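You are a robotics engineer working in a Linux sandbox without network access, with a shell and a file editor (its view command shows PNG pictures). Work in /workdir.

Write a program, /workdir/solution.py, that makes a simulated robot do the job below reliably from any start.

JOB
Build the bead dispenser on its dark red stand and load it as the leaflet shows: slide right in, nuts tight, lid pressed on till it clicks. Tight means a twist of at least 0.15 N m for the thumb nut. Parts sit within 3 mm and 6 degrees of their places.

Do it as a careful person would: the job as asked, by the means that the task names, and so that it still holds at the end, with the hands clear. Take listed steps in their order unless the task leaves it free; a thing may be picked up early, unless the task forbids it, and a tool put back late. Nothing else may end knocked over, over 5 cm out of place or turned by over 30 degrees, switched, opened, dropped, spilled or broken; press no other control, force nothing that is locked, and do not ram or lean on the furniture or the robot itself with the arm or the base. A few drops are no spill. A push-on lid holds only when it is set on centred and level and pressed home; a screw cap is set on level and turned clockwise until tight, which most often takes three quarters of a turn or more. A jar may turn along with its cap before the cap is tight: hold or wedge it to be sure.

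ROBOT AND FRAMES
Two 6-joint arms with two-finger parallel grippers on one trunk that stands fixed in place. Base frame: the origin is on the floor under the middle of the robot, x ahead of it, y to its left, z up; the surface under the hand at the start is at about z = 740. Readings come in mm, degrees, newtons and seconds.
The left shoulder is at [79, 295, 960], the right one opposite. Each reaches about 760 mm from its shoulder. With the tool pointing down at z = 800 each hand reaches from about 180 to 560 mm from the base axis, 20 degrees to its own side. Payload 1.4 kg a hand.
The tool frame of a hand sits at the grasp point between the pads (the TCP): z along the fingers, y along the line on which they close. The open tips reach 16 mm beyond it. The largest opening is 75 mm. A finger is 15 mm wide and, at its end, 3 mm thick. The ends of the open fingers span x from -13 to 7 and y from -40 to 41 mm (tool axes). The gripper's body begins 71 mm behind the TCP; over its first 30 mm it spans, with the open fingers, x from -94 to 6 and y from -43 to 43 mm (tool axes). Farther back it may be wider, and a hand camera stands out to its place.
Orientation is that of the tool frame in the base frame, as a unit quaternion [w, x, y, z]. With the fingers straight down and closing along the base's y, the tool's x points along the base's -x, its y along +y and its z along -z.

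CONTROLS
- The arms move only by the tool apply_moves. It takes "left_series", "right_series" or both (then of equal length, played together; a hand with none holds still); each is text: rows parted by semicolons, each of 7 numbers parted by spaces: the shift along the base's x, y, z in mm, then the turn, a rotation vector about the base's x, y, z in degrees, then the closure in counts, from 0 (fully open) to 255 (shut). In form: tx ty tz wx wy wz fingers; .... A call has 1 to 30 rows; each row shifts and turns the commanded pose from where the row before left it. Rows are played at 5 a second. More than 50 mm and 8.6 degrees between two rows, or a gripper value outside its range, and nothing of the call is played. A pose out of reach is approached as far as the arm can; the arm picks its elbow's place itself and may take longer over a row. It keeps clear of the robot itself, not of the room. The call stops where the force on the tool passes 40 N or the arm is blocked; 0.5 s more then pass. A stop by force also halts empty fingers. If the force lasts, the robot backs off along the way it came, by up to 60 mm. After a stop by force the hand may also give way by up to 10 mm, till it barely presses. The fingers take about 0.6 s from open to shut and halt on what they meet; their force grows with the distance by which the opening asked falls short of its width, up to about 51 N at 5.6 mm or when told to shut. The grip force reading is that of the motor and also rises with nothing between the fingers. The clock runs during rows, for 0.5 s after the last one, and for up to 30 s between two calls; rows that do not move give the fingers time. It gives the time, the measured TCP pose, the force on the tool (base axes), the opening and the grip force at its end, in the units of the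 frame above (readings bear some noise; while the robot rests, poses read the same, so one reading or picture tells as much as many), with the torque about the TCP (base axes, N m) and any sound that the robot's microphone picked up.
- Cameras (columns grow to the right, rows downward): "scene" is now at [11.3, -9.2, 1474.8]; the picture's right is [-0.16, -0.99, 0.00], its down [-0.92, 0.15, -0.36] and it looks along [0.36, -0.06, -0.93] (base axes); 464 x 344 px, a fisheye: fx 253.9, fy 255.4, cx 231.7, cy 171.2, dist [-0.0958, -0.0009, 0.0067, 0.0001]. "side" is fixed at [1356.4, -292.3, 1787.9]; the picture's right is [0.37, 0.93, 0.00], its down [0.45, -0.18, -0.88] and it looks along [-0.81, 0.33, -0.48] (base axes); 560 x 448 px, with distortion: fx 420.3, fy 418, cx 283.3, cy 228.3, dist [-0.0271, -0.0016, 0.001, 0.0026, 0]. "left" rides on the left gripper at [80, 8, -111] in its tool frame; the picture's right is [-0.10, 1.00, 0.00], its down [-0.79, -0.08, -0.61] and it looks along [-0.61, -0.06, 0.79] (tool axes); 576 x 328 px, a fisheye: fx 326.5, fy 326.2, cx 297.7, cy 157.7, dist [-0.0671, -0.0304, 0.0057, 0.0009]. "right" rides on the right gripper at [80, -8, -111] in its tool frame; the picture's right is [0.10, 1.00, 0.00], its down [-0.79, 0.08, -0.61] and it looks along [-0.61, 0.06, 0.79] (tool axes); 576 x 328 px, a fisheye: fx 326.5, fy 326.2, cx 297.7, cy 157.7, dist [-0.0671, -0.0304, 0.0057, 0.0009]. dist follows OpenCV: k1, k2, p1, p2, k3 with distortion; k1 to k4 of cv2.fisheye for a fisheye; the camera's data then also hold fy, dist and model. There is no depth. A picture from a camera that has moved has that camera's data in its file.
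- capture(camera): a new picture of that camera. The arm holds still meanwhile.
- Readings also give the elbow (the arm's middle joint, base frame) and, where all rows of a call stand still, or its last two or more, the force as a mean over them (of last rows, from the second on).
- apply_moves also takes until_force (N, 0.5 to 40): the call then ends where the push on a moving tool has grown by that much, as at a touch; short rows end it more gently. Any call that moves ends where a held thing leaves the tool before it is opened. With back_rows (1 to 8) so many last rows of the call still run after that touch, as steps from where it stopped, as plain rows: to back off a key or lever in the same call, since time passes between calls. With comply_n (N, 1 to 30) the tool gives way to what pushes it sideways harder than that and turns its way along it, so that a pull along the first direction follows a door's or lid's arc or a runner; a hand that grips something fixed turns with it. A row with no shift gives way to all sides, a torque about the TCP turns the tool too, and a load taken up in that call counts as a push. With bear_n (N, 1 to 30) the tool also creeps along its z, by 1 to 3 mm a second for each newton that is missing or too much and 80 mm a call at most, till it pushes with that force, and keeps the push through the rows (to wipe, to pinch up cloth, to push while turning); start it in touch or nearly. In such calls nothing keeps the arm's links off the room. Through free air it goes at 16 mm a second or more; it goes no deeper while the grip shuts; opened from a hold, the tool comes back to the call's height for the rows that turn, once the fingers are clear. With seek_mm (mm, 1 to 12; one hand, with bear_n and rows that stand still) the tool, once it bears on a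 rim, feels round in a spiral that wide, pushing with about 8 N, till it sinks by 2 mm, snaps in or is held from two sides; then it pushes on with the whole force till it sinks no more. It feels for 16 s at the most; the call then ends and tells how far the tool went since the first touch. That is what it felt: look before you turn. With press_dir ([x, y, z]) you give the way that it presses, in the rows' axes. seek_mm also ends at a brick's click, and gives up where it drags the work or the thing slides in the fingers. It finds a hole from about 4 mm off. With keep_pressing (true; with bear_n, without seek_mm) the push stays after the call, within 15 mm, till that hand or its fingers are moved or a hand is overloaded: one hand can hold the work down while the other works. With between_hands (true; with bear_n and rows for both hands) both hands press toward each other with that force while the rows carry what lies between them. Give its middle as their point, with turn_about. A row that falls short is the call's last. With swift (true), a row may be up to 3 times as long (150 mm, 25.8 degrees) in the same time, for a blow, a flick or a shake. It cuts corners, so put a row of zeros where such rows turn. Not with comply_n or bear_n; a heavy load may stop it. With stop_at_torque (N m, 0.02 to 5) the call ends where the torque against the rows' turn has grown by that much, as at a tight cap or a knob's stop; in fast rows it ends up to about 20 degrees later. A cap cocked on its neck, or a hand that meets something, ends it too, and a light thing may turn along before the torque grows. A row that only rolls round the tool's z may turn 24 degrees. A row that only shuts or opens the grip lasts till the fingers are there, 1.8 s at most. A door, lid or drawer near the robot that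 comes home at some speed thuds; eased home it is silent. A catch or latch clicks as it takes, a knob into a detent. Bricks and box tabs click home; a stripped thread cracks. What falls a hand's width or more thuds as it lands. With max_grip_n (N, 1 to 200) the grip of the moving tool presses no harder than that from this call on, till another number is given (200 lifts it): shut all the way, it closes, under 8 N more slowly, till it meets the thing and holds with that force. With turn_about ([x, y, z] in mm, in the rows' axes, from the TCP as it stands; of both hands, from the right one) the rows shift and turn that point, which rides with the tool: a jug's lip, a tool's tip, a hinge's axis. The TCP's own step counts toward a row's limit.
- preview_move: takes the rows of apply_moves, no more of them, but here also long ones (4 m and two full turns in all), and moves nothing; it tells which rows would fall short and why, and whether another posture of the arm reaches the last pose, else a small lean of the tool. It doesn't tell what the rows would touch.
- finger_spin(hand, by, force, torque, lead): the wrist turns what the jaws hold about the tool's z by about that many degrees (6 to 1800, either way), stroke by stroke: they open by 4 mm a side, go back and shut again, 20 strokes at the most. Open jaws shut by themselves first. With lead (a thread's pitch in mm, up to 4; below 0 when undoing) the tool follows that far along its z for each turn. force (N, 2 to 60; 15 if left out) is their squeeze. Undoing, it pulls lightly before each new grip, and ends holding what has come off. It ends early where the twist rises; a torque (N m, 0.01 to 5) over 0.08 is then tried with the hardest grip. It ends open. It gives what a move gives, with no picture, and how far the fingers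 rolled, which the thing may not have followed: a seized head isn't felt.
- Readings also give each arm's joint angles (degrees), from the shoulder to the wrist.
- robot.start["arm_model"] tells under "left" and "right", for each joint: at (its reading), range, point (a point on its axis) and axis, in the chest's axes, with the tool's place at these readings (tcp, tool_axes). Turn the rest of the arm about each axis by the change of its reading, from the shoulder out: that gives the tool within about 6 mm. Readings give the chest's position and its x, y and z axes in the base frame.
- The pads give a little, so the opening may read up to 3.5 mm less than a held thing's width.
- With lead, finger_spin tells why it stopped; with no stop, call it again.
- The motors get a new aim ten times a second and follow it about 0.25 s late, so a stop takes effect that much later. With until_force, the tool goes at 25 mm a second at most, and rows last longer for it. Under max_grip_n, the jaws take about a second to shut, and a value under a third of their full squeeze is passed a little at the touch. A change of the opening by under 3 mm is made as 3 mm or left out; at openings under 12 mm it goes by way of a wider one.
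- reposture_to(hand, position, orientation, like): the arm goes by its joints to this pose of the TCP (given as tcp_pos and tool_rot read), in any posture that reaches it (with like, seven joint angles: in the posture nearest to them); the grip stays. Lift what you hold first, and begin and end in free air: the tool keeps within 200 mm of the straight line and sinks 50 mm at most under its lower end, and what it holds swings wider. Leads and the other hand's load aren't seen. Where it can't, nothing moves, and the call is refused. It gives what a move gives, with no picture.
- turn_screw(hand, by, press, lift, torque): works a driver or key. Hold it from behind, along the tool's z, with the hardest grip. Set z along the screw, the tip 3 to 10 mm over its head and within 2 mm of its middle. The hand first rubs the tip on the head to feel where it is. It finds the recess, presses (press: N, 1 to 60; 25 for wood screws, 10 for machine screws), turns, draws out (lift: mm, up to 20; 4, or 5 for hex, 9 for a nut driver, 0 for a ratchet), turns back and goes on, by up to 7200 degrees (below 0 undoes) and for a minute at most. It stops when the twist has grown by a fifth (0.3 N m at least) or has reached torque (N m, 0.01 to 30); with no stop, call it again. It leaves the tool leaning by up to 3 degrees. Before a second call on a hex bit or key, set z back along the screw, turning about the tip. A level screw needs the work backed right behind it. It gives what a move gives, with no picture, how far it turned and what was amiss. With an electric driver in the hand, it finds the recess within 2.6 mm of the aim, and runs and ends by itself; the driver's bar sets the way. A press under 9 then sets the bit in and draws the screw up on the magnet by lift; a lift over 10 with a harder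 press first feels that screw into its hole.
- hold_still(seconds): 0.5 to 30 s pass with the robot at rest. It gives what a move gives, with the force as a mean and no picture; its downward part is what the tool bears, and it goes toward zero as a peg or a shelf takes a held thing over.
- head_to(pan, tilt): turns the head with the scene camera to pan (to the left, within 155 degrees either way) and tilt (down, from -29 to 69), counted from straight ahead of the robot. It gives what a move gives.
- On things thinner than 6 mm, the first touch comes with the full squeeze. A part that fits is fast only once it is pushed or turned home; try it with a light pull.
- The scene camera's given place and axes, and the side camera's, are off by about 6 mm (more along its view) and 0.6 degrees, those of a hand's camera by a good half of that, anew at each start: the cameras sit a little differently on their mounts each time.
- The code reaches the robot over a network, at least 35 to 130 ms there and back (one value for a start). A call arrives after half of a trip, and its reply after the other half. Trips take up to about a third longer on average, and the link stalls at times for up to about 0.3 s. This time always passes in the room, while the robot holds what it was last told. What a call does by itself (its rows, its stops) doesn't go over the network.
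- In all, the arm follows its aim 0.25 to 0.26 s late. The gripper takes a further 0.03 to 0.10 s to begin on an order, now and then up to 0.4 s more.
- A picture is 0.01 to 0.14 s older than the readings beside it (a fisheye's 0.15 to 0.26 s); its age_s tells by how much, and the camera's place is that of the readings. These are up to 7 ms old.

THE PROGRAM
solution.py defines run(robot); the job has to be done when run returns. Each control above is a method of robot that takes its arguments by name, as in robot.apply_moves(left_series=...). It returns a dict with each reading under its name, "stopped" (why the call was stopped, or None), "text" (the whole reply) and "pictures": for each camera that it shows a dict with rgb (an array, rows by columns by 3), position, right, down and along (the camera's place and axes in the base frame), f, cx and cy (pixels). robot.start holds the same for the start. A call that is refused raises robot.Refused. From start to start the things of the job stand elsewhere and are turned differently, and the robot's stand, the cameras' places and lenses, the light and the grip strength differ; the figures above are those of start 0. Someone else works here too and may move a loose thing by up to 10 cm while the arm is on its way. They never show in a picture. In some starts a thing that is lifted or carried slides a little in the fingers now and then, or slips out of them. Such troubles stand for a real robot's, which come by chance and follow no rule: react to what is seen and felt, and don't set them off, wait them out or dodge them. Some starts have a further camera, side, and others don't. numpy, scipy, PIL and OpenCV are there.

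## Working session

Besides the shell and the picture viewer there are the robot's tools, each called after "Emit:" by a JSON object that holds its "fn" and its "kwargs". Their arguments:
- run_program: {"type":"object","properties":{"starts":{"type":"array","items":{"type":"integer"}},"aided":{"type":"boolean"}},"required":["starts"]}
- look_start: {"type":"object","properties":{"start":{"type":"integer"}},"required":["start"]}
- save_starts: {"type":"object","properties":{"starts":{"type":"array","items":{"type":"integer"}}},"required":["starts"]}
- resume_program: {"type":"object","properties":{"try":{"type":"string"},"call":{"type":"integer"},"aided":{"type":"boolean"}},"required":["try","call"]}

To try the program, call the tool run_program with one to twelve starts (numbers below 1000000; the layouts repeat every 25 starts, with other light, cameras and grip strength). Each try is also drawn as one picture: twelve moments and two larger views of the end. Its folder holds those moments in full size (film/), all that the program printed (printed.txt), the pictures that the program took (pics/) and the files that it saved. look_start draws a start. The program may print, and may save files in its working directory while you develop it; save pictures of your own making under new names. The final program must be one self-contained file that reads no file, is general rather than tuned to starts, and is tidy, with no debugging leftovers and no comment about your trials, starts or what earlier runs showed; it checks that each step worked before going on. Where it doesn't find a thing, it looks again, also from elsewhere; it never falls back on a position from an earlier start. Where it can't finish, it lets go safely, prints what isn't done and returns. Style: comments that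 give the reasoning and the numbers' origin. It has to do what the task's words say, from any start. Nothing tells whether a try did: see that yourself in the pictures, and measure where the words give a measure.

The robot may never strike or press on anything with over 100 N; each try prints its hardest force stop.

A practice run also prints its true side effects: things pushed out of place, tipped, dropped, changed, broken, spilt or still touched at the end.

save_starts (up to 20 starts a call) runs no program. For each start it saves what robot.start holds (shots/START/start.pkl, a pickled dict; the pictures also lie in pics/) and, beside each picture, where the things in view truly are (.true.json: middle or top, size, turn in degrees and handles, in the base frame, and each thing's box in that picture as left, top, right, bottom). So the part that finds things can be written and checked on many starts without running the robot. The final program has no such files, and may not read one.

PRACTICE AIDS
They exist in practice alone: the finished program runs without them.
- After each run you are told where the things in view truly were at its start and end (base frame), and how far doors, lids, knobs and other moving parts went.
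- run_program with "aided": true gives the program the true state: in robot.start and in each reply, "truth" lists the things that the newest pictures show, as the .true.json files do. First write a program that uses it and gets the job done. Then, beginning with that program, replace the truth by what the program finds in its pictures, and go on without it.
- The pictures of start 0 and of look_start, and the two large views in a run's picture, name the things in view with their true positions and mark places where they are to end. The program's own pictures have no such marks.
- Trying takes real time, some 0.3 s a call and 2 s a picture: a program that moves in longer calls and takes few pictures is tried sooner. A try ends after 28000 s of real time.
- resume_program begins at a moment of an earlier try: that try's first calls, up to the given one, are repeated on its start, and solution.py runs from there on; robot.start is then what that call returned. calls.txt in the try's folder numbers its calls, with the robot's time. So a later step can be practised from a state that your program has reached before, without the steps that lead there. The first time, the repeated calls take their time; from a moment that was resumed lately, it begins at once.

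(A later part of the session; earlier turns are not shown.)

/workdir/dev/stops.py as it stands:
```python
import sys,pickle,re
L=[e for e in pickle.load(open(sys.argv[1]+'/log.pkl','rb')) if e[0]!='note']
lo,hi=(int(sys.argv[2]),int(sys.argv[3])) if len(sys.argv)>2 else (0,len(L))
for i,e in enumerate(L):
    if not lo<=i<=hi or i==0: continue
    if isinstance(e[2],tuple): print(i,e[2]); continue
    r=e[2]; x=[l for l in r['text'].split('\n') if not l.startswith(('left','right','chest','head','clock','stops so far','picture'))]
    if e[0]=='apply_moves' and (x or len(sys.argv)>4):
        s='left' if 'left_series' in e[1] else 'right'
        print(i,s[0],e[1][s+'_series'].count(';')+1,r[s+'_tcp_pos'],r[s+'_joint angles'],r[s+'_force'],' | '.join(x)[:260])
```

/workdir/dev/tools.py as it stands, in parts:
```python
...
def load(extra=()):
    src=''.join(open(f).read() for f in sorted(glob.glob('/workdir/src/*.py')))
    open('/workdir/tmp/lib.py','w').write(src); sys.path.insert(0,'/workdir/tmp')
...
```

Emit:
{"fn": "run_program", "kwargs": {"starts": [3,5,14,17,0,2], "aided": true}}

```text
start 3: the program ran to its end; ended at 2265 s after 1074 calls; force stops 0; side effects: none; picture: runs/015_start3/film.png
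truly, at the start (base frame, mm): dispenser slide middle [402.0, 277.0, 759.0], turned 88.0 degrees; dispenser cover middle [628.0, 183.0, 750.0], turned 76.0 degrees; dispenser tube middle [552.0, -107.0, 781.0], turned 164.0 degrees; catch cup middle [306.0, -82.0, 749.0], turned -45.0 degrees; gumball bead middle [492.0, -2.0, 754.0], turned -109.0 degrees; gumball bead middle [452.0, -139.0, 762.0], turned -141.0 degrees; gumball bead middle [405.0, -196.0, 750.0], turned 139.0 degrees; thumb nut middle [413.0, 54.0, 747.0], turned -170.0 degrees; thumb nut middle [518.0, 218.0, 747.0], turned -85.0 degrees; dispenser lid middle [491.0, -271.0, 746.0], turned 12.0 degrees; capsule cup middle [535.0, -448.0, 754.0], turned -90.0 degrees; capsule cup middle [580.0, -375.0, 754.0], turned -90.0 degrees; puffy flower charm middle [594.0, -535.0, 746.0], turned -60.0 degrees; capsule cup middle [615.0, -450.0, 754.0], turned -90.0 degrees; bead rest middle [470.0, -152.0, 747.0], turned -92.0 degrees; puffy heart charm middle [605.0, -600.0, 746.0], turned -85.0 degrees
truly, at the end (base frame, mm): dispenser slide middle [555.0, 12.0, 819.0], turned -90.0 degrees; dispenser cover middle [555.0, 29.0, 832.0], turned 91.0 degrees; dispenser tube middle [552.0, -107.0, 781.0], turned 164.0 degrees; catch cup middle [306.0, -82.0, 749.0], turned -45.0 degrees; gumball bead middle [492.0, -2.0, 754.0], turned -109.0 degrees; gumball bead middle [452.0, -139.0, 762.0], turned -141.0 degrees; gumball bead middle [405.0, -196.0, 750.0], turned 139.0 degrees; thumb nut middle [527.0, 75.0, 834.0], turned 126.0 degrees; thumb nut middle [583.0, -15.0, 834.0], turned -160.0 degrees; dispenser lid middle [491.0, -271.0, 746.0], turned 12.0 degrees; capsule cup middle [535.0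, -448.0, 754.0], turned -90.0 degrees

start 5: the program ran to its end; ended at 1318 s after 718 calls; force stops 0; side effects: none; picture: runs/015_start5/film.png
truly, at the start (base frame, mm): dispenser slide middle [372.0, 205.0, 759.0], turned 133.0 degrees; dispenser cover middle [564.0, 185.0, 750.0], turned -129.0 degrees; dispenser tube middle [599.0, 32.0, 781.0], turned -90.0 degrees; catch cup middle [338.0, -22.0, 749.0], turned 53.0 degrees; gumball bead middle [442.0, 9.0, 754.0], turned -131.0 degrees; gumball bead middle [364.0, -208.0, 750.0], turned 92.0 degrees; gumball bead middle [396.0, -301.0, 750.0], turned 30.0 degrees; thumb nut middle [460.0, 131.0, 747.0], turned -64.0 degrees; thumb nut middle [608.0, 83.0, 747.0], turned -155.0 degrees; dispenser lid middle [536.0, -218.0, 746.0], turned 169.0 degrees; bead rest middle [438.0, -249.0, 747.0], turned -91.0 degrees
truly, at the end (base frame, mm): dispenser slide middle [505.0, -38.0, 819.0], turned -90.0 degrees; dispenser cover middle [505.0, -21.0, 832.0], turned -90.0 degrees; dispenser tube middle [599.0, 32.0, 781.0], turned -90.0 degrees; catch cup middle [338.0, -22.0, 749.0], turned 53.0 degrees; gumball bead middle [442.0, 9.0, 754.0], turned -131.0 degrees; gumball bead middle [364.0, -208.0, 750.0], turned 92.0 degrees; gumball bead middle [396.0, -301.0, 750.0], turned 30.0 degrees; thumb nut middle [533.0, -65.0, 834.0], turned -167.0 degrees; thumb nut middle [608.0, 83.0, 747.0], turned -155.0 degrees; dispenser lid middle [536.0, -218.0, 746.0], turned 169.0 degrees; capsule cup middle [485.0, -498.0, 754.0], turned -90.0 degrees; capsule cup middle [530.0, -425.0, 754.0], turned -90.0 degrees

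start 14: the program ran to its end; ended at 1181 s after 526 calls; force stops 0; side effects: none; picture: runs/015_start14/film.png
truly, at the start (base frame, mm): dispenser slide middle [291.0, 345.0, 759.0], turned 80.0 degrees; dispenser cover middle [556.0, 239.0, 750.0], turned -178.0 degrees; dispenser tube middle [327.0, -252.0, 781.0], turned -106.0 degrees; catch cup middle [606.0, 29.0, 749.0], turned -134.0 degrees; gumball bead middle [517.0, -105.0, 764.0], turned -85.0 degrees; gumball bead middle [522.0, -155.0, 764.0], turned -85.0 degrees; gumball bead middle [547.0, -298.0, 750.0], turned 108.0 degrees; thumb nut middle [332.0, 221.0, 747.0], turned -155.0 degrees; thumb nut middle [329.0, 133.0, 747.0], turned -176.0 degrees; dispenser lid middle [602.0, -109.0, 746.0], turned 93.0 degrees; capsule cup middle [485.0, -398.0, 754.0], turned -90.0 degrees; puffy flower charm middle [544.0, -485.0, 746.0], turned -60.0 degrees; capsule cup middle [530.0, -326.0, 754.0], turned -90.0 degrees; puffy heart charm middle [555.0, -550.0, 746.0], turned -85.0 degrees; capsule cup middle [565.0, -400.0, 754.0], turned -90.0 degrees; puffy butterfly charm middle [551.0, -610.0, 746.0], turned -78.0 degrees
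truly, at the end (base frame, mm): dispenser slide middle [505.0, 62.0, 819.0], turned -90.0 degrees; dispenser cover middle [505.0, 79.0, 832.0], turned 91.0 degrees; dispenser tube middle [327.0, -252.0, 781.0], turned -106.0 degrees; catch cup middle [606.0, 29.0, 749.0], turned -134.0 degrees; gumball bead middle [517.0, -105.0, 764.0], turned -85.0 degrees; gumball bead middle [522.0, -155.0, 764.0], turned -85.0 degrees; gumball bead middle [547.0, -298.0, 750.0], turned 108.0 degrees; thumb nut middle [533.0, 35.0, 834.0], turned 79.0 degrees; dispenser lid middle [602.0, -109.0, 746.0], turned 93.0 degrees; capsule cup middle [485.0, -398.0, 754.0], turned -90.0 degrees; puffy flower charm middle [544.0, -485.0, 746.0], turned -60.0 degrees; puffy heart charm middle [555.0, -550.0, 746.0], turned -85.0 degrees; puffy butterfly charm middle [551.0, -610.0, 746.0], turned -78.0 degrees

start 17: the program ran to its end; ended at 1157 s after 666 calls; force stops 0; side effects: none; picture: runs/015_start17/film.png
truly, at the start (base frame, mm): dispenser slide middle [443.0, -5.0, 759.0], turned -41.0 degrees; dispenser cover middle [622.0, -198.0, 750.0], turned -134.0 degrees; dispenser tube middle [312.0, -568.0, 781.0], turned -179.0 degrees; catch cup middle [429.0, -471.0, 749.0], turned 89.0 degrees; gumball bead middle [291.0, -412.0, 762.0], turned 145.0 degrees; gumball bead middle [224.0, -370.0, 750.0], turned 89.0 degrees; gumball bead middle [149.0, -507.0, 750.0], turned -72.0 degrees; thumb nut middle [406.0, -145.0, 747.0], turned -140.0 degrees; thumb nut middle [555.0, -362.0, 747.0], turned 136.0 degrees; dispenser lid middle [264.0, -503.0, 746.0], turned -145.0 degrees; bead rest middle [226.0, -445.0, 747.0], turned -135.0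 degrees; dispenser leaflet middle [494.0, -642.0, 873.0], turned -139.0 degrees
truly, at the end (base frame, mm): dispenser slide middle [402.0, -384.0, 819.0], turned -135.0 degrees; dispenser cover middle [414.0, -372.0, 832.0], turned -135.0 degrees; dispenser tube middle [414.0, -372.0, 868.0], turned -179.0 degrees; catch cup middle [336.0, -342.0, 753.0], turned -66.0 degrees; gumball bead middle [414.0, -374.0, 829.0], turned -104.0 degrees; gumball bead middle [414.0, -369.0, 810.0], turned 65.0 degrees; gumball bead middle [414.0, -371.0, 849.0], turned -79.0 degrees; thumb nut middle [426.0, -320.0, 834.0], turned -171.0 degrees; thumb nut middle [402.0, -423.0, 834.0], turned 69.0 degrees; dispenser lid middle [414.0, -372.0, 910.0], turned -145.0 degrees; bead rest middle [226.0, -445.0, 747.0], turned -135.0 degrees; capsule cup middle [145.0, -675.0, 754.0], turned -135.0 degrees; capsule cup middle [62.0, -695.0, 754.0], turned -135.0 degrees; capsule cup middle [117.0, -753.0, 754.0], turned -135.0 degrees; dispenser leaflet middle [494.0, -642.0, 873.0], turned -139.0 degrees; puffy flower charm middle [43.0, -798.0, 746.0], turned -105.0 degrees

start 0: the program ran to its end; ended at 132 s after 55 calls; force stops 0; side effects: dispenser slide is still touched; picture: runs/015_start0/film.png
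truly, at the start (base frame, mm): dispenser slide middle [442.0, 407.0, 759.0], turned 124.0 degrees; dispenser cover middle [325.0, 229.0, 750.0], turned 39.0 degrees; dispenser tube middle [521.0, -235.0, 781.0], turned -3.0 degrees; catch cup middle [602.0, 75.0, 749.0], turned -167.0 degrees; gumball bead middle [285.0, 23.0, 762.0], turned -120.0 degrees; gumball bead middle [341.0, -69.0, 750.0], turned 127.0 degrees; gumball bead middle [283.0, -83.0, 762.0], turned 18.0 degrees; thumb nut middle [478.0, 250.0, 747.0], turned -168.0 degrees; thumb nut middle [426.0, 177.0, 747.0], turned -3.0 degrees; dispenser lid middle [453.0, -178.0, 746.0], turned -28.0 degrees; bead rest middle [302.0, -35.0, 747.0], turned -93.0 degrees; capsule cup middle [530.0, -325.0, 754.0], turned -90.0 degrees
truly, at the end (base frame, mm): dispenser slide middle [181.0, 477.0, 986.0], turned 91.0 degrees; dispenser cover middle [325.0, 229.0, 750.0], turned 39.0 degrees; dispenser tube middle [521.0, -235.0, 781.0], turned -3.0 degrees; catch cup middle [602.0, 75.0, 749.0], turned -167.0 degrees; gumball bead middle [285.0, 23.0, 762.0], turned -120.0 degrees; gumball bead middle [341.0, -69.0, 750.0], turned 127.0 degrees; gumball bead middle [283.0, -83.0, 762.0], turned 18.0 degrees; thumb nut middle [478.0, 250.0, 747.0], turned -168.0 degrees; thumb nut middle [426.0, 177.0, 747.0], turned -3.0 degrees; dispenser lid middle [453.0, -178.0, 746.0], turned -28.0 degrees; capsule cup middle [485.0, -398.0, 754.0], turned -90.0 degrees

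start 2: the program ran to its end; ended at 1555 s after 743 calls; force stops 0; side effects: none; picture: runs/015_start2/film.png
truly, at the start (base frame, mm): dispenser slide middle [445.0, 218.0, 759.0], turned 172.0 degrees; dispenser cover middle [643.0, 270.0, 750.0], turned -59.0 degrees; dispenser tube middle [526.0, -206.0, 781.0], turned 151.0 degrees; catch cup middle [576.0, -349.0, 749.0], turned 116.0 degrees; gumball bead middle [418.0, -58.0, 762.0], turned -36.0 degrees; gumball bead middle [382.0, -129.0, 750.0], turned 36.0 degrees; gumball bead middle [472.0, -279.0, 750.0], turned 12.0 degrees; thumb nut middle [493.0, 161.0, 747.0], turned 75.0 degrees; thumb nut middle [682.0, 97.0, 747.0], turned -153.0 degrees; dispenser lid middle [636.0, -162.0, 746.0], turned 64.0 degrees; bead rest middle [425.0, -131.0, 747.0], turned -76.0 degrees; capsule cup middle [585.0, -498.0, 754.0], turned -90.0 degrees
truly, at the end (base frame, mm): dispenser slide middle [605.0, -38.0, 819.0], turned -90.0 degrees; dispenser cover middle [604.0, -19.0, 832.0], turned -90.0 degrees; dispenser tube middle [526.0, -206.0, 781.0], turned 151.0 degrees; catch cup middle [576.0, -349.0, 749.0], turned 116.0 degrees; gumball bead middle [382.0, -129.0, 750.0], turned 36.0 degrees; gumball bead middle [472.0, -279.0, 750.0], turned 12.0 degrees; thumb nut middle [682.0, 97.0, 747.0], turned -153.0 degrees; dispenser lid middle [636.0, -162.0, 746.0], turned 64.0 degrees
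```

```bash
cd /workdir; for s in 0 2 3 5 14; do echo "== $s"; grep -E "^(STEP|TAKE|ASIDE|TIGHTEN|LAG|Looking|Stopped|Dropped|Done|Trace|  File|[A-Za-z]*Error)|PECK|left " runs/015_start$s/out.txt | cut -c1-190 | tail -42; done
```

```text
== 0
left mount [ 0.93  2.09 -3.23 -0.08  0.01  0.03] off [-0.17  0.29  0.09  2.17 -0.32  1.59 20.86  0.39  0.71]
STEP slide 97.2
ASIDE [213.3   76.39 740.  ]
TAKE slide left 3.0 0 5 [452.14 408.32 740.54]
LAG [-18.13   4.21  -1.38   0.85   3.68  -2.08] None
LAG [-12.93   0.     3.43  -0.75   3.7   -0.78] None
LAG [-7.86 -4.82  3.84 -1.73  2.48  0.66] None
Stopped (row 1 steps farther than a row can; nothing moved). Not done: slide, cover, nut 1, nut 2, catch cup, tube, bead 1, bead 2, bead 3, lid
== 2
left mount [ 1.06 -4.15 -5.53  0.04 -0.1  -0.06] off [-0.47  0.17  0.12  0.74 -0.76  0.28 -2.78  9.13 -0.67]
STEP slide 89.3
ASIDE [395.83  91.41 740.  ]
TAKE slide left 8.6 0 65 [437.21 225.72 740.76]
Looking again for the slide: it isn't where it was
ASIDE [395.83  91.41 740.  ]
TAKE slide left 8.6 0 45 [367.03 189.63 738.28]
TAKE slide right 8.6 40 140 [396.44  92.82 740.  ]
  PECK [0. 0.] False at [ 0.74  0.31 -5.54] [1.9, 0.4, 0.9] 
  left slide 0.93 82 [ 0.48 -0.53 -0.    0.11  0.01 -0.04] 
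STEP cover 153.8
TAKE cover left 9.5 45 60 [634.47 287.13 739.5 ]
  PECK [0. 0.] False at [-0.49 -0.62 -6.73] [1.2, -0.8, -0.3] 
  left cover 0.71 105 [-0.07 -0.07  0.61 -0.03 -0.23 -0.3 ] 
STEP nut 1 239.6
TAKE nut right 11.5 45 145 [485.19 169.03 739.28]
  PECK [0. 0.] False at [ 0.35  0.31 -0.5 ] [-0.5, 1.2, 8.1] 
  PECK [0. 0.] True at [-0.79  0.27 -4.36] [-0.2, 0.4, 4.9] 
  left nut 0.71 99 [ 0.12  0.85  0.06 -0.44  0.73  0.  ] 
TIGHTEN right 50 75 150
  turn 75 6.8 0.0 [0.02, -0.03, -0.01] [-0.4, -0.4, 0.1] stopped in row 17 (right hand): the held thing left the tool
  left nut 0.68 97 [ 0.94 -0.44 -0.2   0.39  0.55 -0.  ] 
TIGHTEN right 50 75 150
  turn 38 0.8 0.0 [0.05, -0.12, 0.05] [-0.1, 0.9, -0.4] stopped in row 10 (right hand): the held thing left the tool
  turn 53 4.7 0.0 [0.01, -0.01, -0.01] [0.3, -0.1, 0.8] stopped in row 13 (right hand): the held thing left the tool
  left nut 0.74 97 [ 0.44 -0.26 -0.3   0.51  1.    0.  ] 
TIGHTEN right 50 75 150
  turn 55 0.6 0.0 [0.02, -0.07, 0.07] [0.7, -0.2, 1.3] stopped in row 13 (right hand): the held thing left the tool
  turn 54 0.8 0.0 [0.02, -0.01, -0.02] [-1.8, -0.6, 0.6] stopped in row 13 (right hand): the held thing left the tool
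  turn 61 1.8 0.0 [0.03, -0.02, 0.02] [-0.5, -0.4, 1.0] stopped in row 15 (right hand): the held thing left the tool
  left nut 0.7 99 [ 0.33  0.01 -0.11  1.03  0.68  0.  ] 
Stopped (a nut doesn't get tight). Not done: nut 1, nut 2, catch cup, tube, bead 1, bead 2, bead 3, lid
== 3
  turn 14 1.5 19.7 [0.13, 0.04, 0.08] [-3.5, 3.3, -1.4] stopped in row 5 (left hand): the torque grew by the amount 
  turn 46 1.9 0.0 [-0.03, -0.04, -0.01] [0.5, -0.4, -0.2] stopped in row 10 (left hand): the held thing left the tool;
  turn 20 6.1 19.7 [-0.11, -0.09, -0.05] [-4.3, 3.9, -0.6] stopped in row 6 (left hand): the torque grew by the amount 
  turn 42 6.2 0.0 [0.0, -0.07, 0.01] [0.3, -0.2, 0.3] stopped in row 9 (left hand): the held thing left the tool; 
  turn 21 7.1 19.7 [-0.08, -0.17, -0.14] [-5.2, 5.3, -0.9] stopped in row 7 (left hand): the torque grew by the amount 
  turn 23 7.1 19.5 [-0.15, -0.21, -0.13] [-4.2, 4.3, -1.3] stopped in row 7 (left hand): the torque grew by the amount 
  turn 23 7.2 19.6 [-0.12, -0.12, -0.13] [-0.6, 1.7, -1.8] stopped in row 7 (left hand): the torque grew by the amount 
  left nut 0.74 99 [-0.46  0.27 -0.25 -0.11  0.38  0.  ] TRUE [ 0.2 -0.4  0.5] tilt 0
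STEP nut 2 1289.6
TAKE nut left 4.8 0 165 [412.72  62.79 743.1 ]
  PECK [0. 0.] False at [ 0.59 -1.66 -1.18] [5.2, -2.0, 9.0] TRUE [-1.9  0.6 -1.2] tilt 3
  PECK [0. 0.] True at [ 0.52 -2.39 -0.87] [4.6, -1.9, 11.1] TRUE [-1.2  0.5 -0.9] tilt 3
  PECK [0.03 0.55] False at [ 0.11  1.54 -5.43] [6.7, -2.6, 9.4] TRUE [-1.2  0.1 -0.4] tilt 0
  left nut 0.13 95 [ 1.3   0.01  0.03 -0.13 -0.23  0.  ] TRUE [0.4 1.3 0. ] tilt 0
  left nut 0.86 98 [ 0.25  0.74 -0.21 -0.02  1.37  0.  ] TRUE [-0.3  0.4 -0.2] tilt 0
TIGHTEN left 25 0 120
  turn 27 6.0 21.0 [0.03, -0.07, -0.08] [-4.6, 3.1, -1.6] stopped in row 7 (left hand): the torque grew by the amount 
  turn 25 6.1 19.7 [-0.04, -0.02, 0.06] [-1.4, 0.7, 0.2] stopped in row 7 (left hand): the torque grew by the amount 
  turn 72 7.0 0.0 [-0.03, -0.05, 0.03] [1.3, -0.8, 0.4] stopped in row 14 (left hand): the held thing left the tool;
  turn 72 7.2 0.0 [0.0, -0.02, 0.0] [-0.1, -0.3, 0.4] stopped in row 14 (left hand): the held thing left the tool;
  left nut 0.88 94 [ 0.05  0.6  -0.15 -1.1   0.41  0.  ] TRUE [-0.2  0.1  0.5] tilt 0
TIGHTEN left 25 0 120
  turn 64 0.2 0.0 [0.0, 0.0, 0.01] [-0.3, 0.0, 1.0] stopped in row 12 (left hand): the held thing left the tool;
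  turn 0 1.9 20.3 [-0.04, -0.07, 0.07] [-6.2, 4.6, -0.3] stopped in row 3 (left hand): the torque grew by the amount 
  turn 72 2.1 0.0 [-0.05, -0.06, 0.08] [-1.8, -0.4, 1.0] stopped in row 14 (left hand): the held thing left the tool;
  turn 73 2.3 0.0 [-0.01, -0.07, 0.03] [-0.6, -0.6, 0.5] stopped in row 14 (left hand): the held thing left the tool;
  turn 78 3.5 0.0 [0.01, -0.03, 0.0] [-1.1, -0.5, 0.5] stopped in row 15 (left hand): the held thing left the tool;
  turn 79 4.7 0.0 [-0.02, -0.08, 0.01] [-1.1, -0.8, -0.3] stopped in row 15 (left hand): the held thing left the tool;
  turn 84 5.3 0.0 [-0.05, -0.07, 0.04] [-2.0, -1.1, -0.2] stopped in row 16 (left hand): the held thing left the tool;
  turn 82 5.8 0.0 [-0.01, -0.06, 0.03] [0.7, -1.8, 1.1] stopped in row 15 (left hand): the held thing left the tool;
  turn 80 6.0 0.0 [-0.04, -0.08, -0.02] [-0.4, -0.6, 0.3] stopped in row 15 (left hand): the held thing left the tool;
  turn 85 7.6 0.0 [-0.04, -0.04, 0.01] [-1.0, 0.3, 0.3] stopped in row 16 (left hand): the held thing left the tool;
  turn 88 8.2 0.0 [-0.03, -0.02, 0.03] [-0.4, -0.7, 0.1] stopped in row 16 (left hand): the held thing left the tool;
  left nut 0.93 96 [ 0.2   0.54 -0.42 -0.77 -0.01  0.  ] TRUE [-0.1  0.2  0.3] tilt 0
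TIGHTEN left 25 0 120
  turn 75 0.2 0.0 [-0.03, -0.03, 0.01] [0.5, 0.1, -0.6] stopped in row 14 (left hand): the held thing left the tool;
  turn 90 1.4 0.0 [-0.09, -0.02, -0.05] [-0.1, -0.5, -0.4] stopped in row 17 (left hand): the held thing left the tool;
  turn 90 2.7 0.0 [-0.06, -0.05, 0.01] [-0.7, 0.1, 0.7] stopped in row 17 (left hand): the held thing left the tool;
  turn 95 4.2 0.0 [-0.04, -0.05, -0.01] [0.2, -0.1, 0.4] stopped in row 17 (left hand): the held thing left the tool;
  turn 96 6.1 0.0 [-0.01, -0.06, -0.02] [-1.1, -0.3, -0.6] stopped in row 18 (left hand): the held thing left the tool;
  left nut 0.86 96 [ 0.1   0.75 -0.04 -0.91 -0.25 -0.  ] TRUE [-0.4  0.   0.7] tilt 0
Stopped (a nut doesn't get tight). Not done: nut 2, catch cup, tube, bead 1, bead 2, bead 3, lid
== 5
TAKE slide left 0.3 0 105 [376.27 204.9  740.08]
TAKE slide right 0.3 0 220 [333.33 133.46 740.  ]
  PECK [0. 0.] False at [-0.82  0.86 -6.72] [2.5, 1.5, 0.3] TRUE [-0.2  0.  -1. ] tilt 1
  left slide 0.98 58 [-0.21 -0.67  0.38  0.06  0.48 -0.33] TRUE [ 0.2 -0.1 -0.1] tilt 0
STEP cover 157.8
TAKE cover left 6.1 30 235 [569.6  179.16 737.67]
  PECK [0. 0.] False at [ 0.57  0.08 -5.94] [0.0, 0.0, 0.9] TRUE [-0.7 -0.4 -0. ] tilt 0
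  left cover 0.74 105 [ 0.01 -0.51  0.23 -0.33 -0.17  0.09] TRUE [-0.1 -0.   0.3] tilt 0
STEP nut 1 241.3
TAKE nut right 8.7 30 140 [464.11 121.62 739.58]
  PECK [0. 0.] False at [-0.2   1.55  2.61] [-1.8, 0.1, 8.0] TRUE [ 2.  -1.2  1.6] tilt 3
  PECK [0. 0.] True at [0.89 1.64 2.67] [0.9, 0.3, 11.0] TRUE [ 2.  -1.2  1.7] tilt 4
  PECK [-0.65 -1.13] False at [-1.    0.6   2.52] [0.0, -0.8, 13.2] TRUE [ 2.  -1.   1.5] tilt 3
  PECK [-0.65 -1.13] True at [0.36 1.12 2.82] [1.5, 0.5, 8.4] TRUE [ 1.6 -1.7  1.8] tilt 3
  PECK [-0.85 -1.31] False at [-1.4  -1.46 -2.54] [-7.7, -4.9, 5.9] TRUE [ 2.  -1.4  2.5] tilt 0
  PECK [-0.85 -1.31] True at [-1.41 -1.57 -2.45] [-1.3, -2.7, 10.4] TRUE [ 2.  -1.4  2.5] tilt 0
  PECK [ 0.06 -0.65] False at [ 1.19 -0.09  2.35] [0.0, -0.9, 10.8] TRUE [ 1.6 -0.9  1.3] tilt 2
  PECK [ 0.06 -0.65] True at [2.03 0.38 2.59] [4.6, 1.9, 5.9] TRUE [ 2.2 -1.1  1.6] tilt 3
  PECK [-0.12 -0.98] False at [-0.34  0.87  2.43] [-0.5, -2.0, 13.9] TRUE [ 1.7 -1.3  1.4] tilt 2
  PECK [-0.12 -0.98] True at [0.97 1.24 2.7 ] [-1.5, -1.0, 9.2] TRUE [ 2.4 -1.1  1.7] tilt 2
  PECK [-0.12 -0.98] False at [-1.51 -1.37 -2.63] [-3.7, -4.2, 8.1] TRUE [ 1.8 -1.5  2.4] tilt 0
  PECK [-0.12 -0.98] True at [-1.34 -1.48 -2.56] [-9.3, -6.9, 7.5] TRUE [ 1.8 -1.3  2.4] tilt 0
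  PECK [ 0.02 -1.03] False at [0.16 1.63 2.2 ] [0.0, 0.2, 12.1] TRUE [ 1.9 -0.9  1.2] tilt 2
  PECK [ 0.02 -1.03] True at [1.29 1.8  2.5 ] [2.8, 1.5, 8.4] TRUE [ 1.8 -0.8  1.5] tilt 2
  PECK [ 0.02 -1.03] False at [-1.15 -1.06 -2.82] [-8.2, -3.9, 5.9] TRUE [ 1.5 -1.2  2.2] tilt 0
  left nut 0.75 95 [-0.08  0.48  1.22 -0.55 -0.11 -0.  ] TRUE [-0.  -0.1  1.2] tilt 0
TIGHTEN right 30 55 175
  turn 78 7.3 0.0 [0.01, -0.06, -0.06] [-0.7, -0.4, 0.1] stopped in row 15 (right hand): the held thing left the tool
  turn 78 8.1 0.0 [0.05, -0.08, -0.01] [-0.1, -0.3, 0.7] stopped in row 15 (right hand): the held thing left the tool
  left nut 0.76 95 [-0.05  0.2   0.64 -0.78  0.58  0.  ] TRUE [0.2 0.  1.3] tilt 0
TIGHTEN right 30 55 175
  turn 76 0.2 0.0 [0.02, -0.03, 0.01] [-1.1, -1.4, 1.0] stopped in row 14 (right hand): the held thing left the tool
  turn 81 2.1 0.0 [0.0, -0.05, 0.02] [-0.7, 0.1, 1.3] stopped in row 15 (right hand): the held thing left the tool
  turn 85 4.7 0.0 [-0.01, -0.03, 0.02] [-0.3, -0.9, 0.7] stopped in row 16 (right hand): the held thing left the tool
  turn 42 6.1 0.0 [0.04, -0.02, 0.02] [-0.5, 0.6, 0.5] stopped in row 9 (right hand): the held thing left the tool;
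  left nut 0.75 95 [0.08 0.7  0.07 0.38 0.59 0.  ] TRUE [-0.2  0.2  0.8] tilt 0
TIGHTEN right 30 55 175
  turn 48 0.1 0.0 [0.05, -0.05, 0.04] [-0.1, 0.0, 1.1] stopped in row 10 (right hand): the held thing left the tool
  turn 95 0.4 0.0 [0.03, -0.05, 0.01] [0.3, -0.7, -0.8] stopped in row 17 (right hand): the held thing left the tool
  turn 51 1.8 0.0 [0.03, -0.01, 0.01] [-3.7, 0.1, -0.4] stopped in row 10 (right hand): the held thing left the tool
  left nut 0.78 94 [-0.23  0.82  0.18  0.43  1.36  0.  ] TRUE [-0.3 -0.1  0.9] tilt 0
Stopped (a nut doesn't get tight). Not done: nut 1, nut 2, catch cup, tube, bead 1, bead 2, bead 3, lid
== 14
STEP slide 95.6
TAKE slide left 5.3 25 30 [282.51 342.86 741.77]
Looking again for the slide: it slipped out of the fingers
TAKE slide left 5.3 25 30 [284.81 366.69 742.95]
  PECK [0. 0.] False at [-0.5   0.24 -5.75] [-0.7, -0.4, 2.1] TRUE [-0.6 -0.5  1. ] tilt 1
  left slide 0.95 42 [-0.22 -0.2   0.14  0.04 -0.78  0.05] TRUE [-0.3 -0.5 -0.4] tilt 0
STEP cover 162.9
TAKE cover left 3.7 15 50 [546.19 235.29 738.26]
  PECK [0. 0.] False at [ 1.08  0.35 -4.77] [-0.8, 0.5, 0.9] TRUE [ 0.1  0.1 -0.7] tilt 0
  left cover 0.72 102 [ 0.78  0.49  0.09 -0.28 -0.21  0.38] TRUE [-0.   0.7  0.2] tilt 0
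STEP nut 1 199.0
TAKE nut left 8.0 25 60 [322.18 131.31 741.28]
  PECK [0. 0.] False at [ 1.71 -1.19 -5.62] [3.3, -2.9, 3.9] TRUE [ 1.7  1.7 -0.6] tilt 0
  left nut 0.75 95 [ 0.53 -0.47  0.01  0.49  1.61 -0.  ] TRUE [1.  0.7 0. ] tilt 0
TIGHTEN left 40 0 120
  turn 46 6.7 0.0 [-0.04, -0.06, 0.0] [1.2, -0.4, -0.2] stopped in row 10 (left hand): the held thing left the tool;
  turn 95 8.0 0.0 [-0.03, -0.02, -0.02] [-0.4, 0.3, 0.9] stopped in row 17 (left hand): the held thing left the tool;
  left nut 0.69 90 [-0.39  0.37 -0.46  0.47  0.43 -0.  ] TRUE [ 0.2 -0.3  0.2] tilt 0
TIGHTEN left 40 0 120
  turn 17 1.4 19.8 [-0.04, 0.09, -0.04] [-4.4, 4.0, -1.5] stopped in row 6 (left hand): the torque grew by the amount 
  turn 97 1.6 0.0 [-0.03, -0.02, -0.01] [-0.7, 0.3, -0.2] stopped in row 18 (left hand): the held thing left the tool;
  turn 20 3.0 19.8 [0.03, -0.11, -0.03] [-4.3, 3.8, -1.6] stopped in row 7 (left hand): the torque grew by the amount 
  turn 101 3.6 0.0 [-0.06, -0.01, 0.01] [-1.3, 0.3, 0.2] stopped in row 18 (left hand): the held thing left the tool;
  turn 25 5.0 19.8 [0.14, -0.22, 0.05] [-3.9, 4.1, -2.6] stopped in row 8 (left hand): the torque grew by the amount 
  turn 59 5.1 0.0 [0.0, -0.05, 0.01] [-0.2, -0.6, -0.3] stopped in row 12 (left hand): the held thing left the tool;
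  left nut 0.72 95 [-0.09  0.41  0.02  0.03  0.12  0.  ] TRUE [ 0.1 -0.1  0.7] tilt 0
TIGHTEN left 40 0 120
  turn 30 0.1 19.8 [0.0, -0.14, 0.02] [-3.9, 3.5, -2.6] stopped in row 8 (left hand): the torque grew by the amount 
  turn 59 0.2 0.0 [-0.05, -0.06, 0.02] [-1.4, 0.1, 0.0] stopped in row 12 (left hand): the held thing left the tool;
  turn 31 2.3 19.8 [0.13, -0.16, 0.05] [-3.3, 2.8, -0.7] stopped in row 9 (left hand): the torque grew by the amount 
  turn 32 2.7 19.8 [0.11, 0.11, 0.04] [-3.7, 2.0, -0.3] stopped in row 9 (left hand): the torque grew by the amount 
  turn 33 2.8 19.8 [0.07, -0.09, 0.06] [-4.0, 3.6, -0.3] stopped in row 9 (left hand): the torque grew by the amount 
  turn 64 3.0 0.0 [-0.03, -0.07, 0.02] [1.2, -1.7, -0.4] stopped in row 12 (left hand): the held thing left the tool;
  turn 67 3.2 0.0 [-0.09, -0.03, 0.06] [1.7, -1.2, 0.2] stopped in row 13 (left hand): the held thing left the tool;
  turn 34 3.6 19.5 [-0.02, -0.09, 0.01] [-4.1, 2.7, -1.2] stopped in row 9 (left hand): the torque grew by the amount 
  turn 65 4.5 0.0 [-0.02, -0.06, 0.04] [2.5, -2.2, 1.1] stopped in row 13 (left hand): the held thing left the tool;
  turn 70 5.0 0.0 [-0.06, -0.06, 0.03] [1.2, -0.1, -0.5] stopped in row 13 (left hand): the held thing left the tool;
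  turn 32 7.7 20.8 [0.11, -0.11, 0.0] [-2.0, 2.2, 0.2] stopped in row 8 (left hand): the torque grew by the amount 
  turn 56 7.9 0.0 [-0.05, -0.1, 0.03] [-1.1, 0.9, 0.5] stopped in row 11 (left hand): the held thing left the tool;
  turn 56 8.0 0.0 [-0.03, -0.05, 0.01] [0.2, -1.0, -0.5] stopped in row 11 (left hand): the held thing left the tool;
  left nut 0.78 96 [ 0.11  0.26 -0.31  0.05  1.2   0.  ] TRUE [0.2 0.3 0.4] tilt 0
Stopped (a nut doesn't get tight). Not done: nut 1, nut 2, catch cup, tube, bead 1, bead 2, bead 3, lid
```

```bash
cd /workdir; grep -A75 -m1 "TIGHTEN" runs/015_start14/out.txt | cut -c1-150 | paste - - | sed 's/  */ /g' | cut -c1-200; echo; grep -A46 -m1 "TIGHTEN" runs/015_start17/out.txt | cut -c1-150 | tail -n +2| paste - - | sed 's/  */ /g' | cut -c1-200 | tail -8;  grep -A24 -m1 "TIGHTEN" runs/013_start14/out.txt | cut -c1-150 | tail -8
```

```text
TIGHTEN left 40 0 120	 start [ 1.9 0.35 2.75 0.13 -0.54 -0.02]
 turn 119 0.3 19.8 [-0.16, 0.25, 0.09] [-7.5, 1.1, 0.0] 	 start [ 2.06 0.13 1.71 -0.19 -0.36 0.01]
 turn 120 0.7 20.5 [-0.02, -0.01, 0.07] [-6.6, 0.4, -0.4] 	 start [ 0.73 0.91 1.33 -0.19 -0.1 -0.21]
 turn 119 1.0 21.1 [0.08, 0.31, 0.06] [-7.6, 1.2, 0.1] 	 start [ 1.34 0.73 2.04 -0.08 -0.22 -0.05]
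 turn 119 1.3 19.8 [0.1, 0.23, 0.06] [-6.3, 0.3, 0.6] 	 start [ 2.12 1.56 0.95 0.02 -0.3 0.08]
 turn 119 1.7 20.8 [-0.1, 0.22, 0.04] [-6.4, 1.4, -0.9] 	 start [ 1.72 1.19 0.46 0.12 -0.27 0.12]
 turn 119 2.0 20.2 [0.01, 0.13, 0.05] [-2.3, -0.7, -0.4] 	 start [ 1.33 1.13 0.73 -0.22 -0.26 0.02]
 turn 120 2.3 19.8 [-0.16, -0.11, 0.1] [-8.3, 1.0, 0.7] 	 start [ 0.8 1.05 1.15 -0.04 -0.1 0.11]
 turn 119 2.6 20.8 [0.0, 0.2, 0.09] [-7.1, 0.8, -0.3] 	 start [ 2.46 0.94 1.19 -0.39 0.03 0.26]
 turn 119 3.0 19.8 [-0.05, 0.15, 0.06] [-8.0, 1.1, -0.1] 	 start [ 1.96 0.78 0.73 -0.14 -0.02 0.32]
 turn 119 3.3 20.5 [0.06, 0.02, 0.07] [-8.3, 0.5, -0.2] 	 start [ 1.02 1.15 0.24 -0.08 -0.22 -0.05]
 turn 119 3.6 21.1 [-0.21, 0.17, 0.06] [-7.5, 1.5, -0.1] 	 start [ 1.2 1.58 0.47 0.09 -0.17 0.13]
 turn 119 4.0 19.5 [-0.26, 0.04, 0.06] [-8.5, 1.0, -0.6] 	 start [ 1.49 1.22 1.02 -0.29 -0.01 0.01]
 turn 119 4.3 20.8 [0.17, 0.24, 0.05] [-6.8, 0.0, 0.6] 	 start [ 1.47 1.18 1.05 -0.18 -0.18 0.55]
 turn 119 4.6 20.8 [-0.19, 0.08, 0.05] [-9.5, 2.9, 0.5] 	 start [ 1.85 0.47 0.52 -0.15 0.14 0.2 ]
 turn 119 5.0 19.5 [0.04, 0.3, 0.03] [-6.1, 0.3, 0.4] 	 start [ 1.09 1.64 0.24 -0.15 -0.13 0.07]
 turn 119 5.3 20.8 [0.14, 0.25, 0.07] [-6.2, -0.3, -0.2] 	 start [ 1.18 0.97 0.44 -0.07 0. 0.12]
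 turn 119 5.6 20.8 [-0.21, 0.24, 0.06] [-7.0, 0.8, 0.3] 	 start [ 1.57 1.53 0.62 -0.33 -0.02 0.12]
 turn 119 6.0 19.5 [-0.09, 0.23, 0.04] [-5.9, 0.7, -0.7] 	 start [ 1.54 1.36 0.84 -0.15 0.14 0.2 ]
 turn 118 6.3 21.1 [0.11, -0.01, 0.38] [-8.3, 1.1, 0.6] 	 start [ 2.18 0.96 -0.39 -0.32 -0.18 0.24]
 turn 118 6.6 21.1 [0.14, 0.17, 0.31] [-6.8, 0.5, -0.2] 	 start [ 1.62 1.14 0.42 -0.26 -0.27 0.12]
 turn 46 6.7 0.0 [-0.04, -0.06, 0.0] [1.2, -0.4, -0.2] stopped in row 10 (left hand): the held thing left the tool;	 start [-1.44 0.74 -0.92 -0.74 0.39 -0.46]
 turn 118 7.1 21.1 [0.04, 0.16, 0.44] [-7.7, 1.0, 0.1] 	 start [-1.14 1.09 -0.88 -0.39 0.37 -0.36]
 turn 118 7.4 21.1 [0.17, 0.11, 0.43] [-7.8, 1.3, 0.4] 	 start [-0.24 0.61 -0.39 -0.49 0.15 0.1 ]
 turn 118 7.7 21.1 [0.12, 0.11, 0.5] [-6.5, 0.9, 1.4] 	 start [ 0.72 0.79 0.81 -0.32 -0.02 -0.23]
 turn 95 8.0 0.0 [-0.03, -0.02, -0.02] [-0.4, 0.3, 0.9] stopped in row 17 (left hand): the held thing left the tool;	 start [-0.98 2.75 -1.69 -0.88 0.2 0.08]
 turn 117 8.3 20.8 [-0.05, 0.23, 0.46] [-6.0, 0.7, -0.4] 	 left nut 0.69 90 [-0.39 0.37 -0.46 0.47 0.43 -0. ] TRUE [ 0.2 -0.3 0.2] tilt 0
TIGHTEN left 40 0 120	 start [ 0.37 0.76 -0.07 -0.15 -0.32 -0.09]
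 turn 118 0.3 20.8 [-0.01, -0.12, 0.55] [-8.5, 1.1, -0.4] 	 start [ 0.82 0.27 -0.49 -0.25 -0.13 0.03]
 turn 118 0.7 20.8 [0.12, 0.04, 0.42] [-7.8, 1.1, 0.5] 	 start [ 0.91 0.67 -1.29 -0.22 0.04 -0.19]
 turn 117 1.0 20.8 [0.21, 0.12, 0.5] [-1.9, -0.4, -1.0] 	 start [ 0.28 0.48 0.12 -0.25 0.14 0.17]
 turn 118 1.3 20.8 [0.03, 0.08, 0.46] [-7.6, 1.4, -0.8] 	 start [ 0.7 -0.09 -0.87 -0.07 0.04 0.12]
 turn 17 1.4 19.8 [-0.04, 0.09, -0.04] [-4.4, 4.0, -1.5] stopped in row 6 (left hand): the torque grew by the amount 	 start [ 0.16 0.68 1.13 -0.15 0.28 0.11]
 turn 97 1.6 0.0 [-0.03, -0.02, -0.01] [-0.7, 0.3, -0.2] stopped in row 18 (left hand): the held thing left the tool;	 start [-1.22 1.7 -2.01 -0.67 0.13 -0.08]
 turn 117 2.0 20.8 [0.14, 0.07, 0.58] [-7.7, 1.1, 0.6] 	 start [-1.42 1.51 -0.99 -0.56 0.16 -0.04]
 turn 118 2.3 20.5 [0.12, 0.01, 0.61] [-1.8, -0.7, -0.1] 	 start [ 0.33 1.22 -1.51 -0.36 0.04 -0.5 ]
 turn 117 2.6 20.5 [0.1, 0.06, 0.51] [-8.1, 1.0, -1.0] 	 start [-0.17 1.34 -1.2 -0.36 0.53 -0.21]
 turn 117 2.9 20.5 [0.02, -0.2, 0.69] [-9.1, 0.6, -0.3] 	 start [ 0.29 0.6 -1.56 -0.05 0.09 -0.01]

 start [ 0.29 -0.78 2.14 -0.09 0.14 -0.52]	 turn 119 5.3 19.8 [-0.24, -0.05, 0.02] [0.4, 0.2, 1.7] 
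 start [-0.75 -0.36 0.36 0.07 0.46 -0.19]	 turn 119 5.6 21.1 [-0.11, -0.3, 0.04] [-2.1, 1.0, -0.3] 
 start [ 0.28 -0.16 1.36 0.03 0.13 -0.52]	 turn 119 6.0 20.5 [-0.18, -0.07, 0.08] [-1.6, -0.4, 1.8] 
 start [-0.55 -1.25 0.74 0.14 0.09 0.05]	 turn 41 6.1 19.8 [-0.05, -0.09, 0.04] [-4.4, 2.4, 0.6] stopped in row 9 (right hand): the torque grew by the amount
 start [-0.18 -0.87 0.34 0.01 0. -0.29]	 turn 3 6.1 20.0 [-0.07, 0.13, -0.06] [0.4, 0.8, 1.8] stopped in row 4 (right hand): the torque grew by the amount
 start [-0.64 -0.26 -0.54 0.04 0.24 -0.41]	 turn 116 6.5 20.3 [-0.03, 0.06, 0.67] [2.5, -2.4, 1.8] 
 start [-0.08 -1.35 1.16 0.14 0.1 -0.52]	 turn 116 6.8 20.3 [-0.17, 0.18, 0.71] [3.8, -3.0, 2.0] 
 start [-0.25 -2.24 0.45 0.14 0.09 -0.41]	 turn 115 7.1 20.2 [-0.14, 0.04, 0.71] [2.5, -2.9, 1.9] 
  turn 119 5.6 20.8 [0.3, 0.24, 0.09] [7.0, -3.4, 2.5] 
  turn 120 6.0 20.8 [-0.09, 0.12, 0.07] [-6.6, 1.6, 0.4] 
  turn 34 6.1 19.8 [0.21, -0.16, 0.0] [-3.4, 1.1, -1.6] stopped in row 8 (left hand): the torque grew by the amount 
  turn 3 6.1 20.5 [0.08, 0.01, -0.01] [-3.6, 3.8, -2.5] stopped in row 4 (left hand): the torque grew by the amount 
  turn 2 6.2 19.8 [0.03, 0.08, -0.02] [-4.5, 5.3, -2.5] stopped in row 3 (left hand): the torque grew by the amount 
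STEP nut 2 520.1
TAKE nut left 2.8 0 140 [324.08 219.67 739.82]
  refit 0.71 0.71 94 [ 1.24 -1.46 -0.69 -0.04  0.01 -0.  ]
```

```bash
cd /workdir; python3 dev/stops.py runs/015_start0 40 56 all | cut -c1-330; grep -c crack runs/015_*/calls.txt; python3 - <<'E'
import pickle,glob,re,collections
C=collections.Counter()
for f in glob.glob('runs/015*/log.pkl'):
    for e in pickle.load(open(f,'rb')):
        if e[0]!='note' and not isinstance(e[2],tuple):
            for l in e[2]['text'].split('\n'):
                if 'heard' in l: C[f[5:16],l]+=1
print(C)
E
```

```text
41 l 3 [405.4, 457.4, 798.4] [-30.9, 31.0, 0.0, 108.5, 37.7, 90.5, 96.6] [0.2, 0.3, 2.0] 
43 l 2 [406.7, 457.8, 782.3] [-30.8, 33.3, 0.0, 109.3, 34.7, 90.5, 96.9] [-0.1, 0.0, 1.3] 
44 l 1 [405.9, 458.4, 781.5] [-31.0, 33.4, 0.0, 109.3, 34.6, 90.5, 96.9] [-1.5, -1.5, 2.0] 
46 l 2 [406.1, 458.1, 781.5] [-30.9, 33.4, 0.0, 109.4, 34.5, 90.5, 97.0] [0.1, 1.1, 1.5] 
47 l 4 [405.1, 457.1, 818.6] [-30.9, 28.6, 0.0, 107.0, 41.8, 90.6, 97.1] [0.5, 0.3, -2.7] 
49 l 19 [266.8, 95.3, 820.4] [37.8, 12.3, 0.0, 129.5, 31.8, 92.5, 73.1] [3.4, 0.2, 2.8] 
50 l 3 [261.6, 99.3, 815.6] [38.6, 12.6, 0.0, 130.3, 31.7, 93.6, 72.4] [9.3, 4.1, 1.2] 
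51 l 3 [256.7, 104.0, 815.2] [38.5, 12.8, 0.0, 130.1, 33.3, 93.7, 71.0] [9.7, 5.1, 0.3] 
53 l 10 [208.8, 94.5, 782.2] [46.1, 20.9, 0.0, 129.9, 33.2, 91.7, 66.6] [1.1, 0.5, 10.3] 
54 ('refused', 'row 1 steps farther than a row can; nothing moved')
55 l 20 [170.8, 538.0, 1004.2] [-63.9, 4.8, 0.0, 93.6, 78.5, 90.4, -5.7] [-0.3, -1.6, -3.1] 
runs/015_start0/calls.txt:0
runs/015_start14/calls.txt:0
runs/015_start17/calls.txt:0
runs/015_start2/calls.txt:0
runs/015_start3/calls.txt:0
runs/015_start5/calls.txt:0
Counter({('015_start17', 'heard: thud'): 1, ('015_start17', 'heard: snap'): 1})
```

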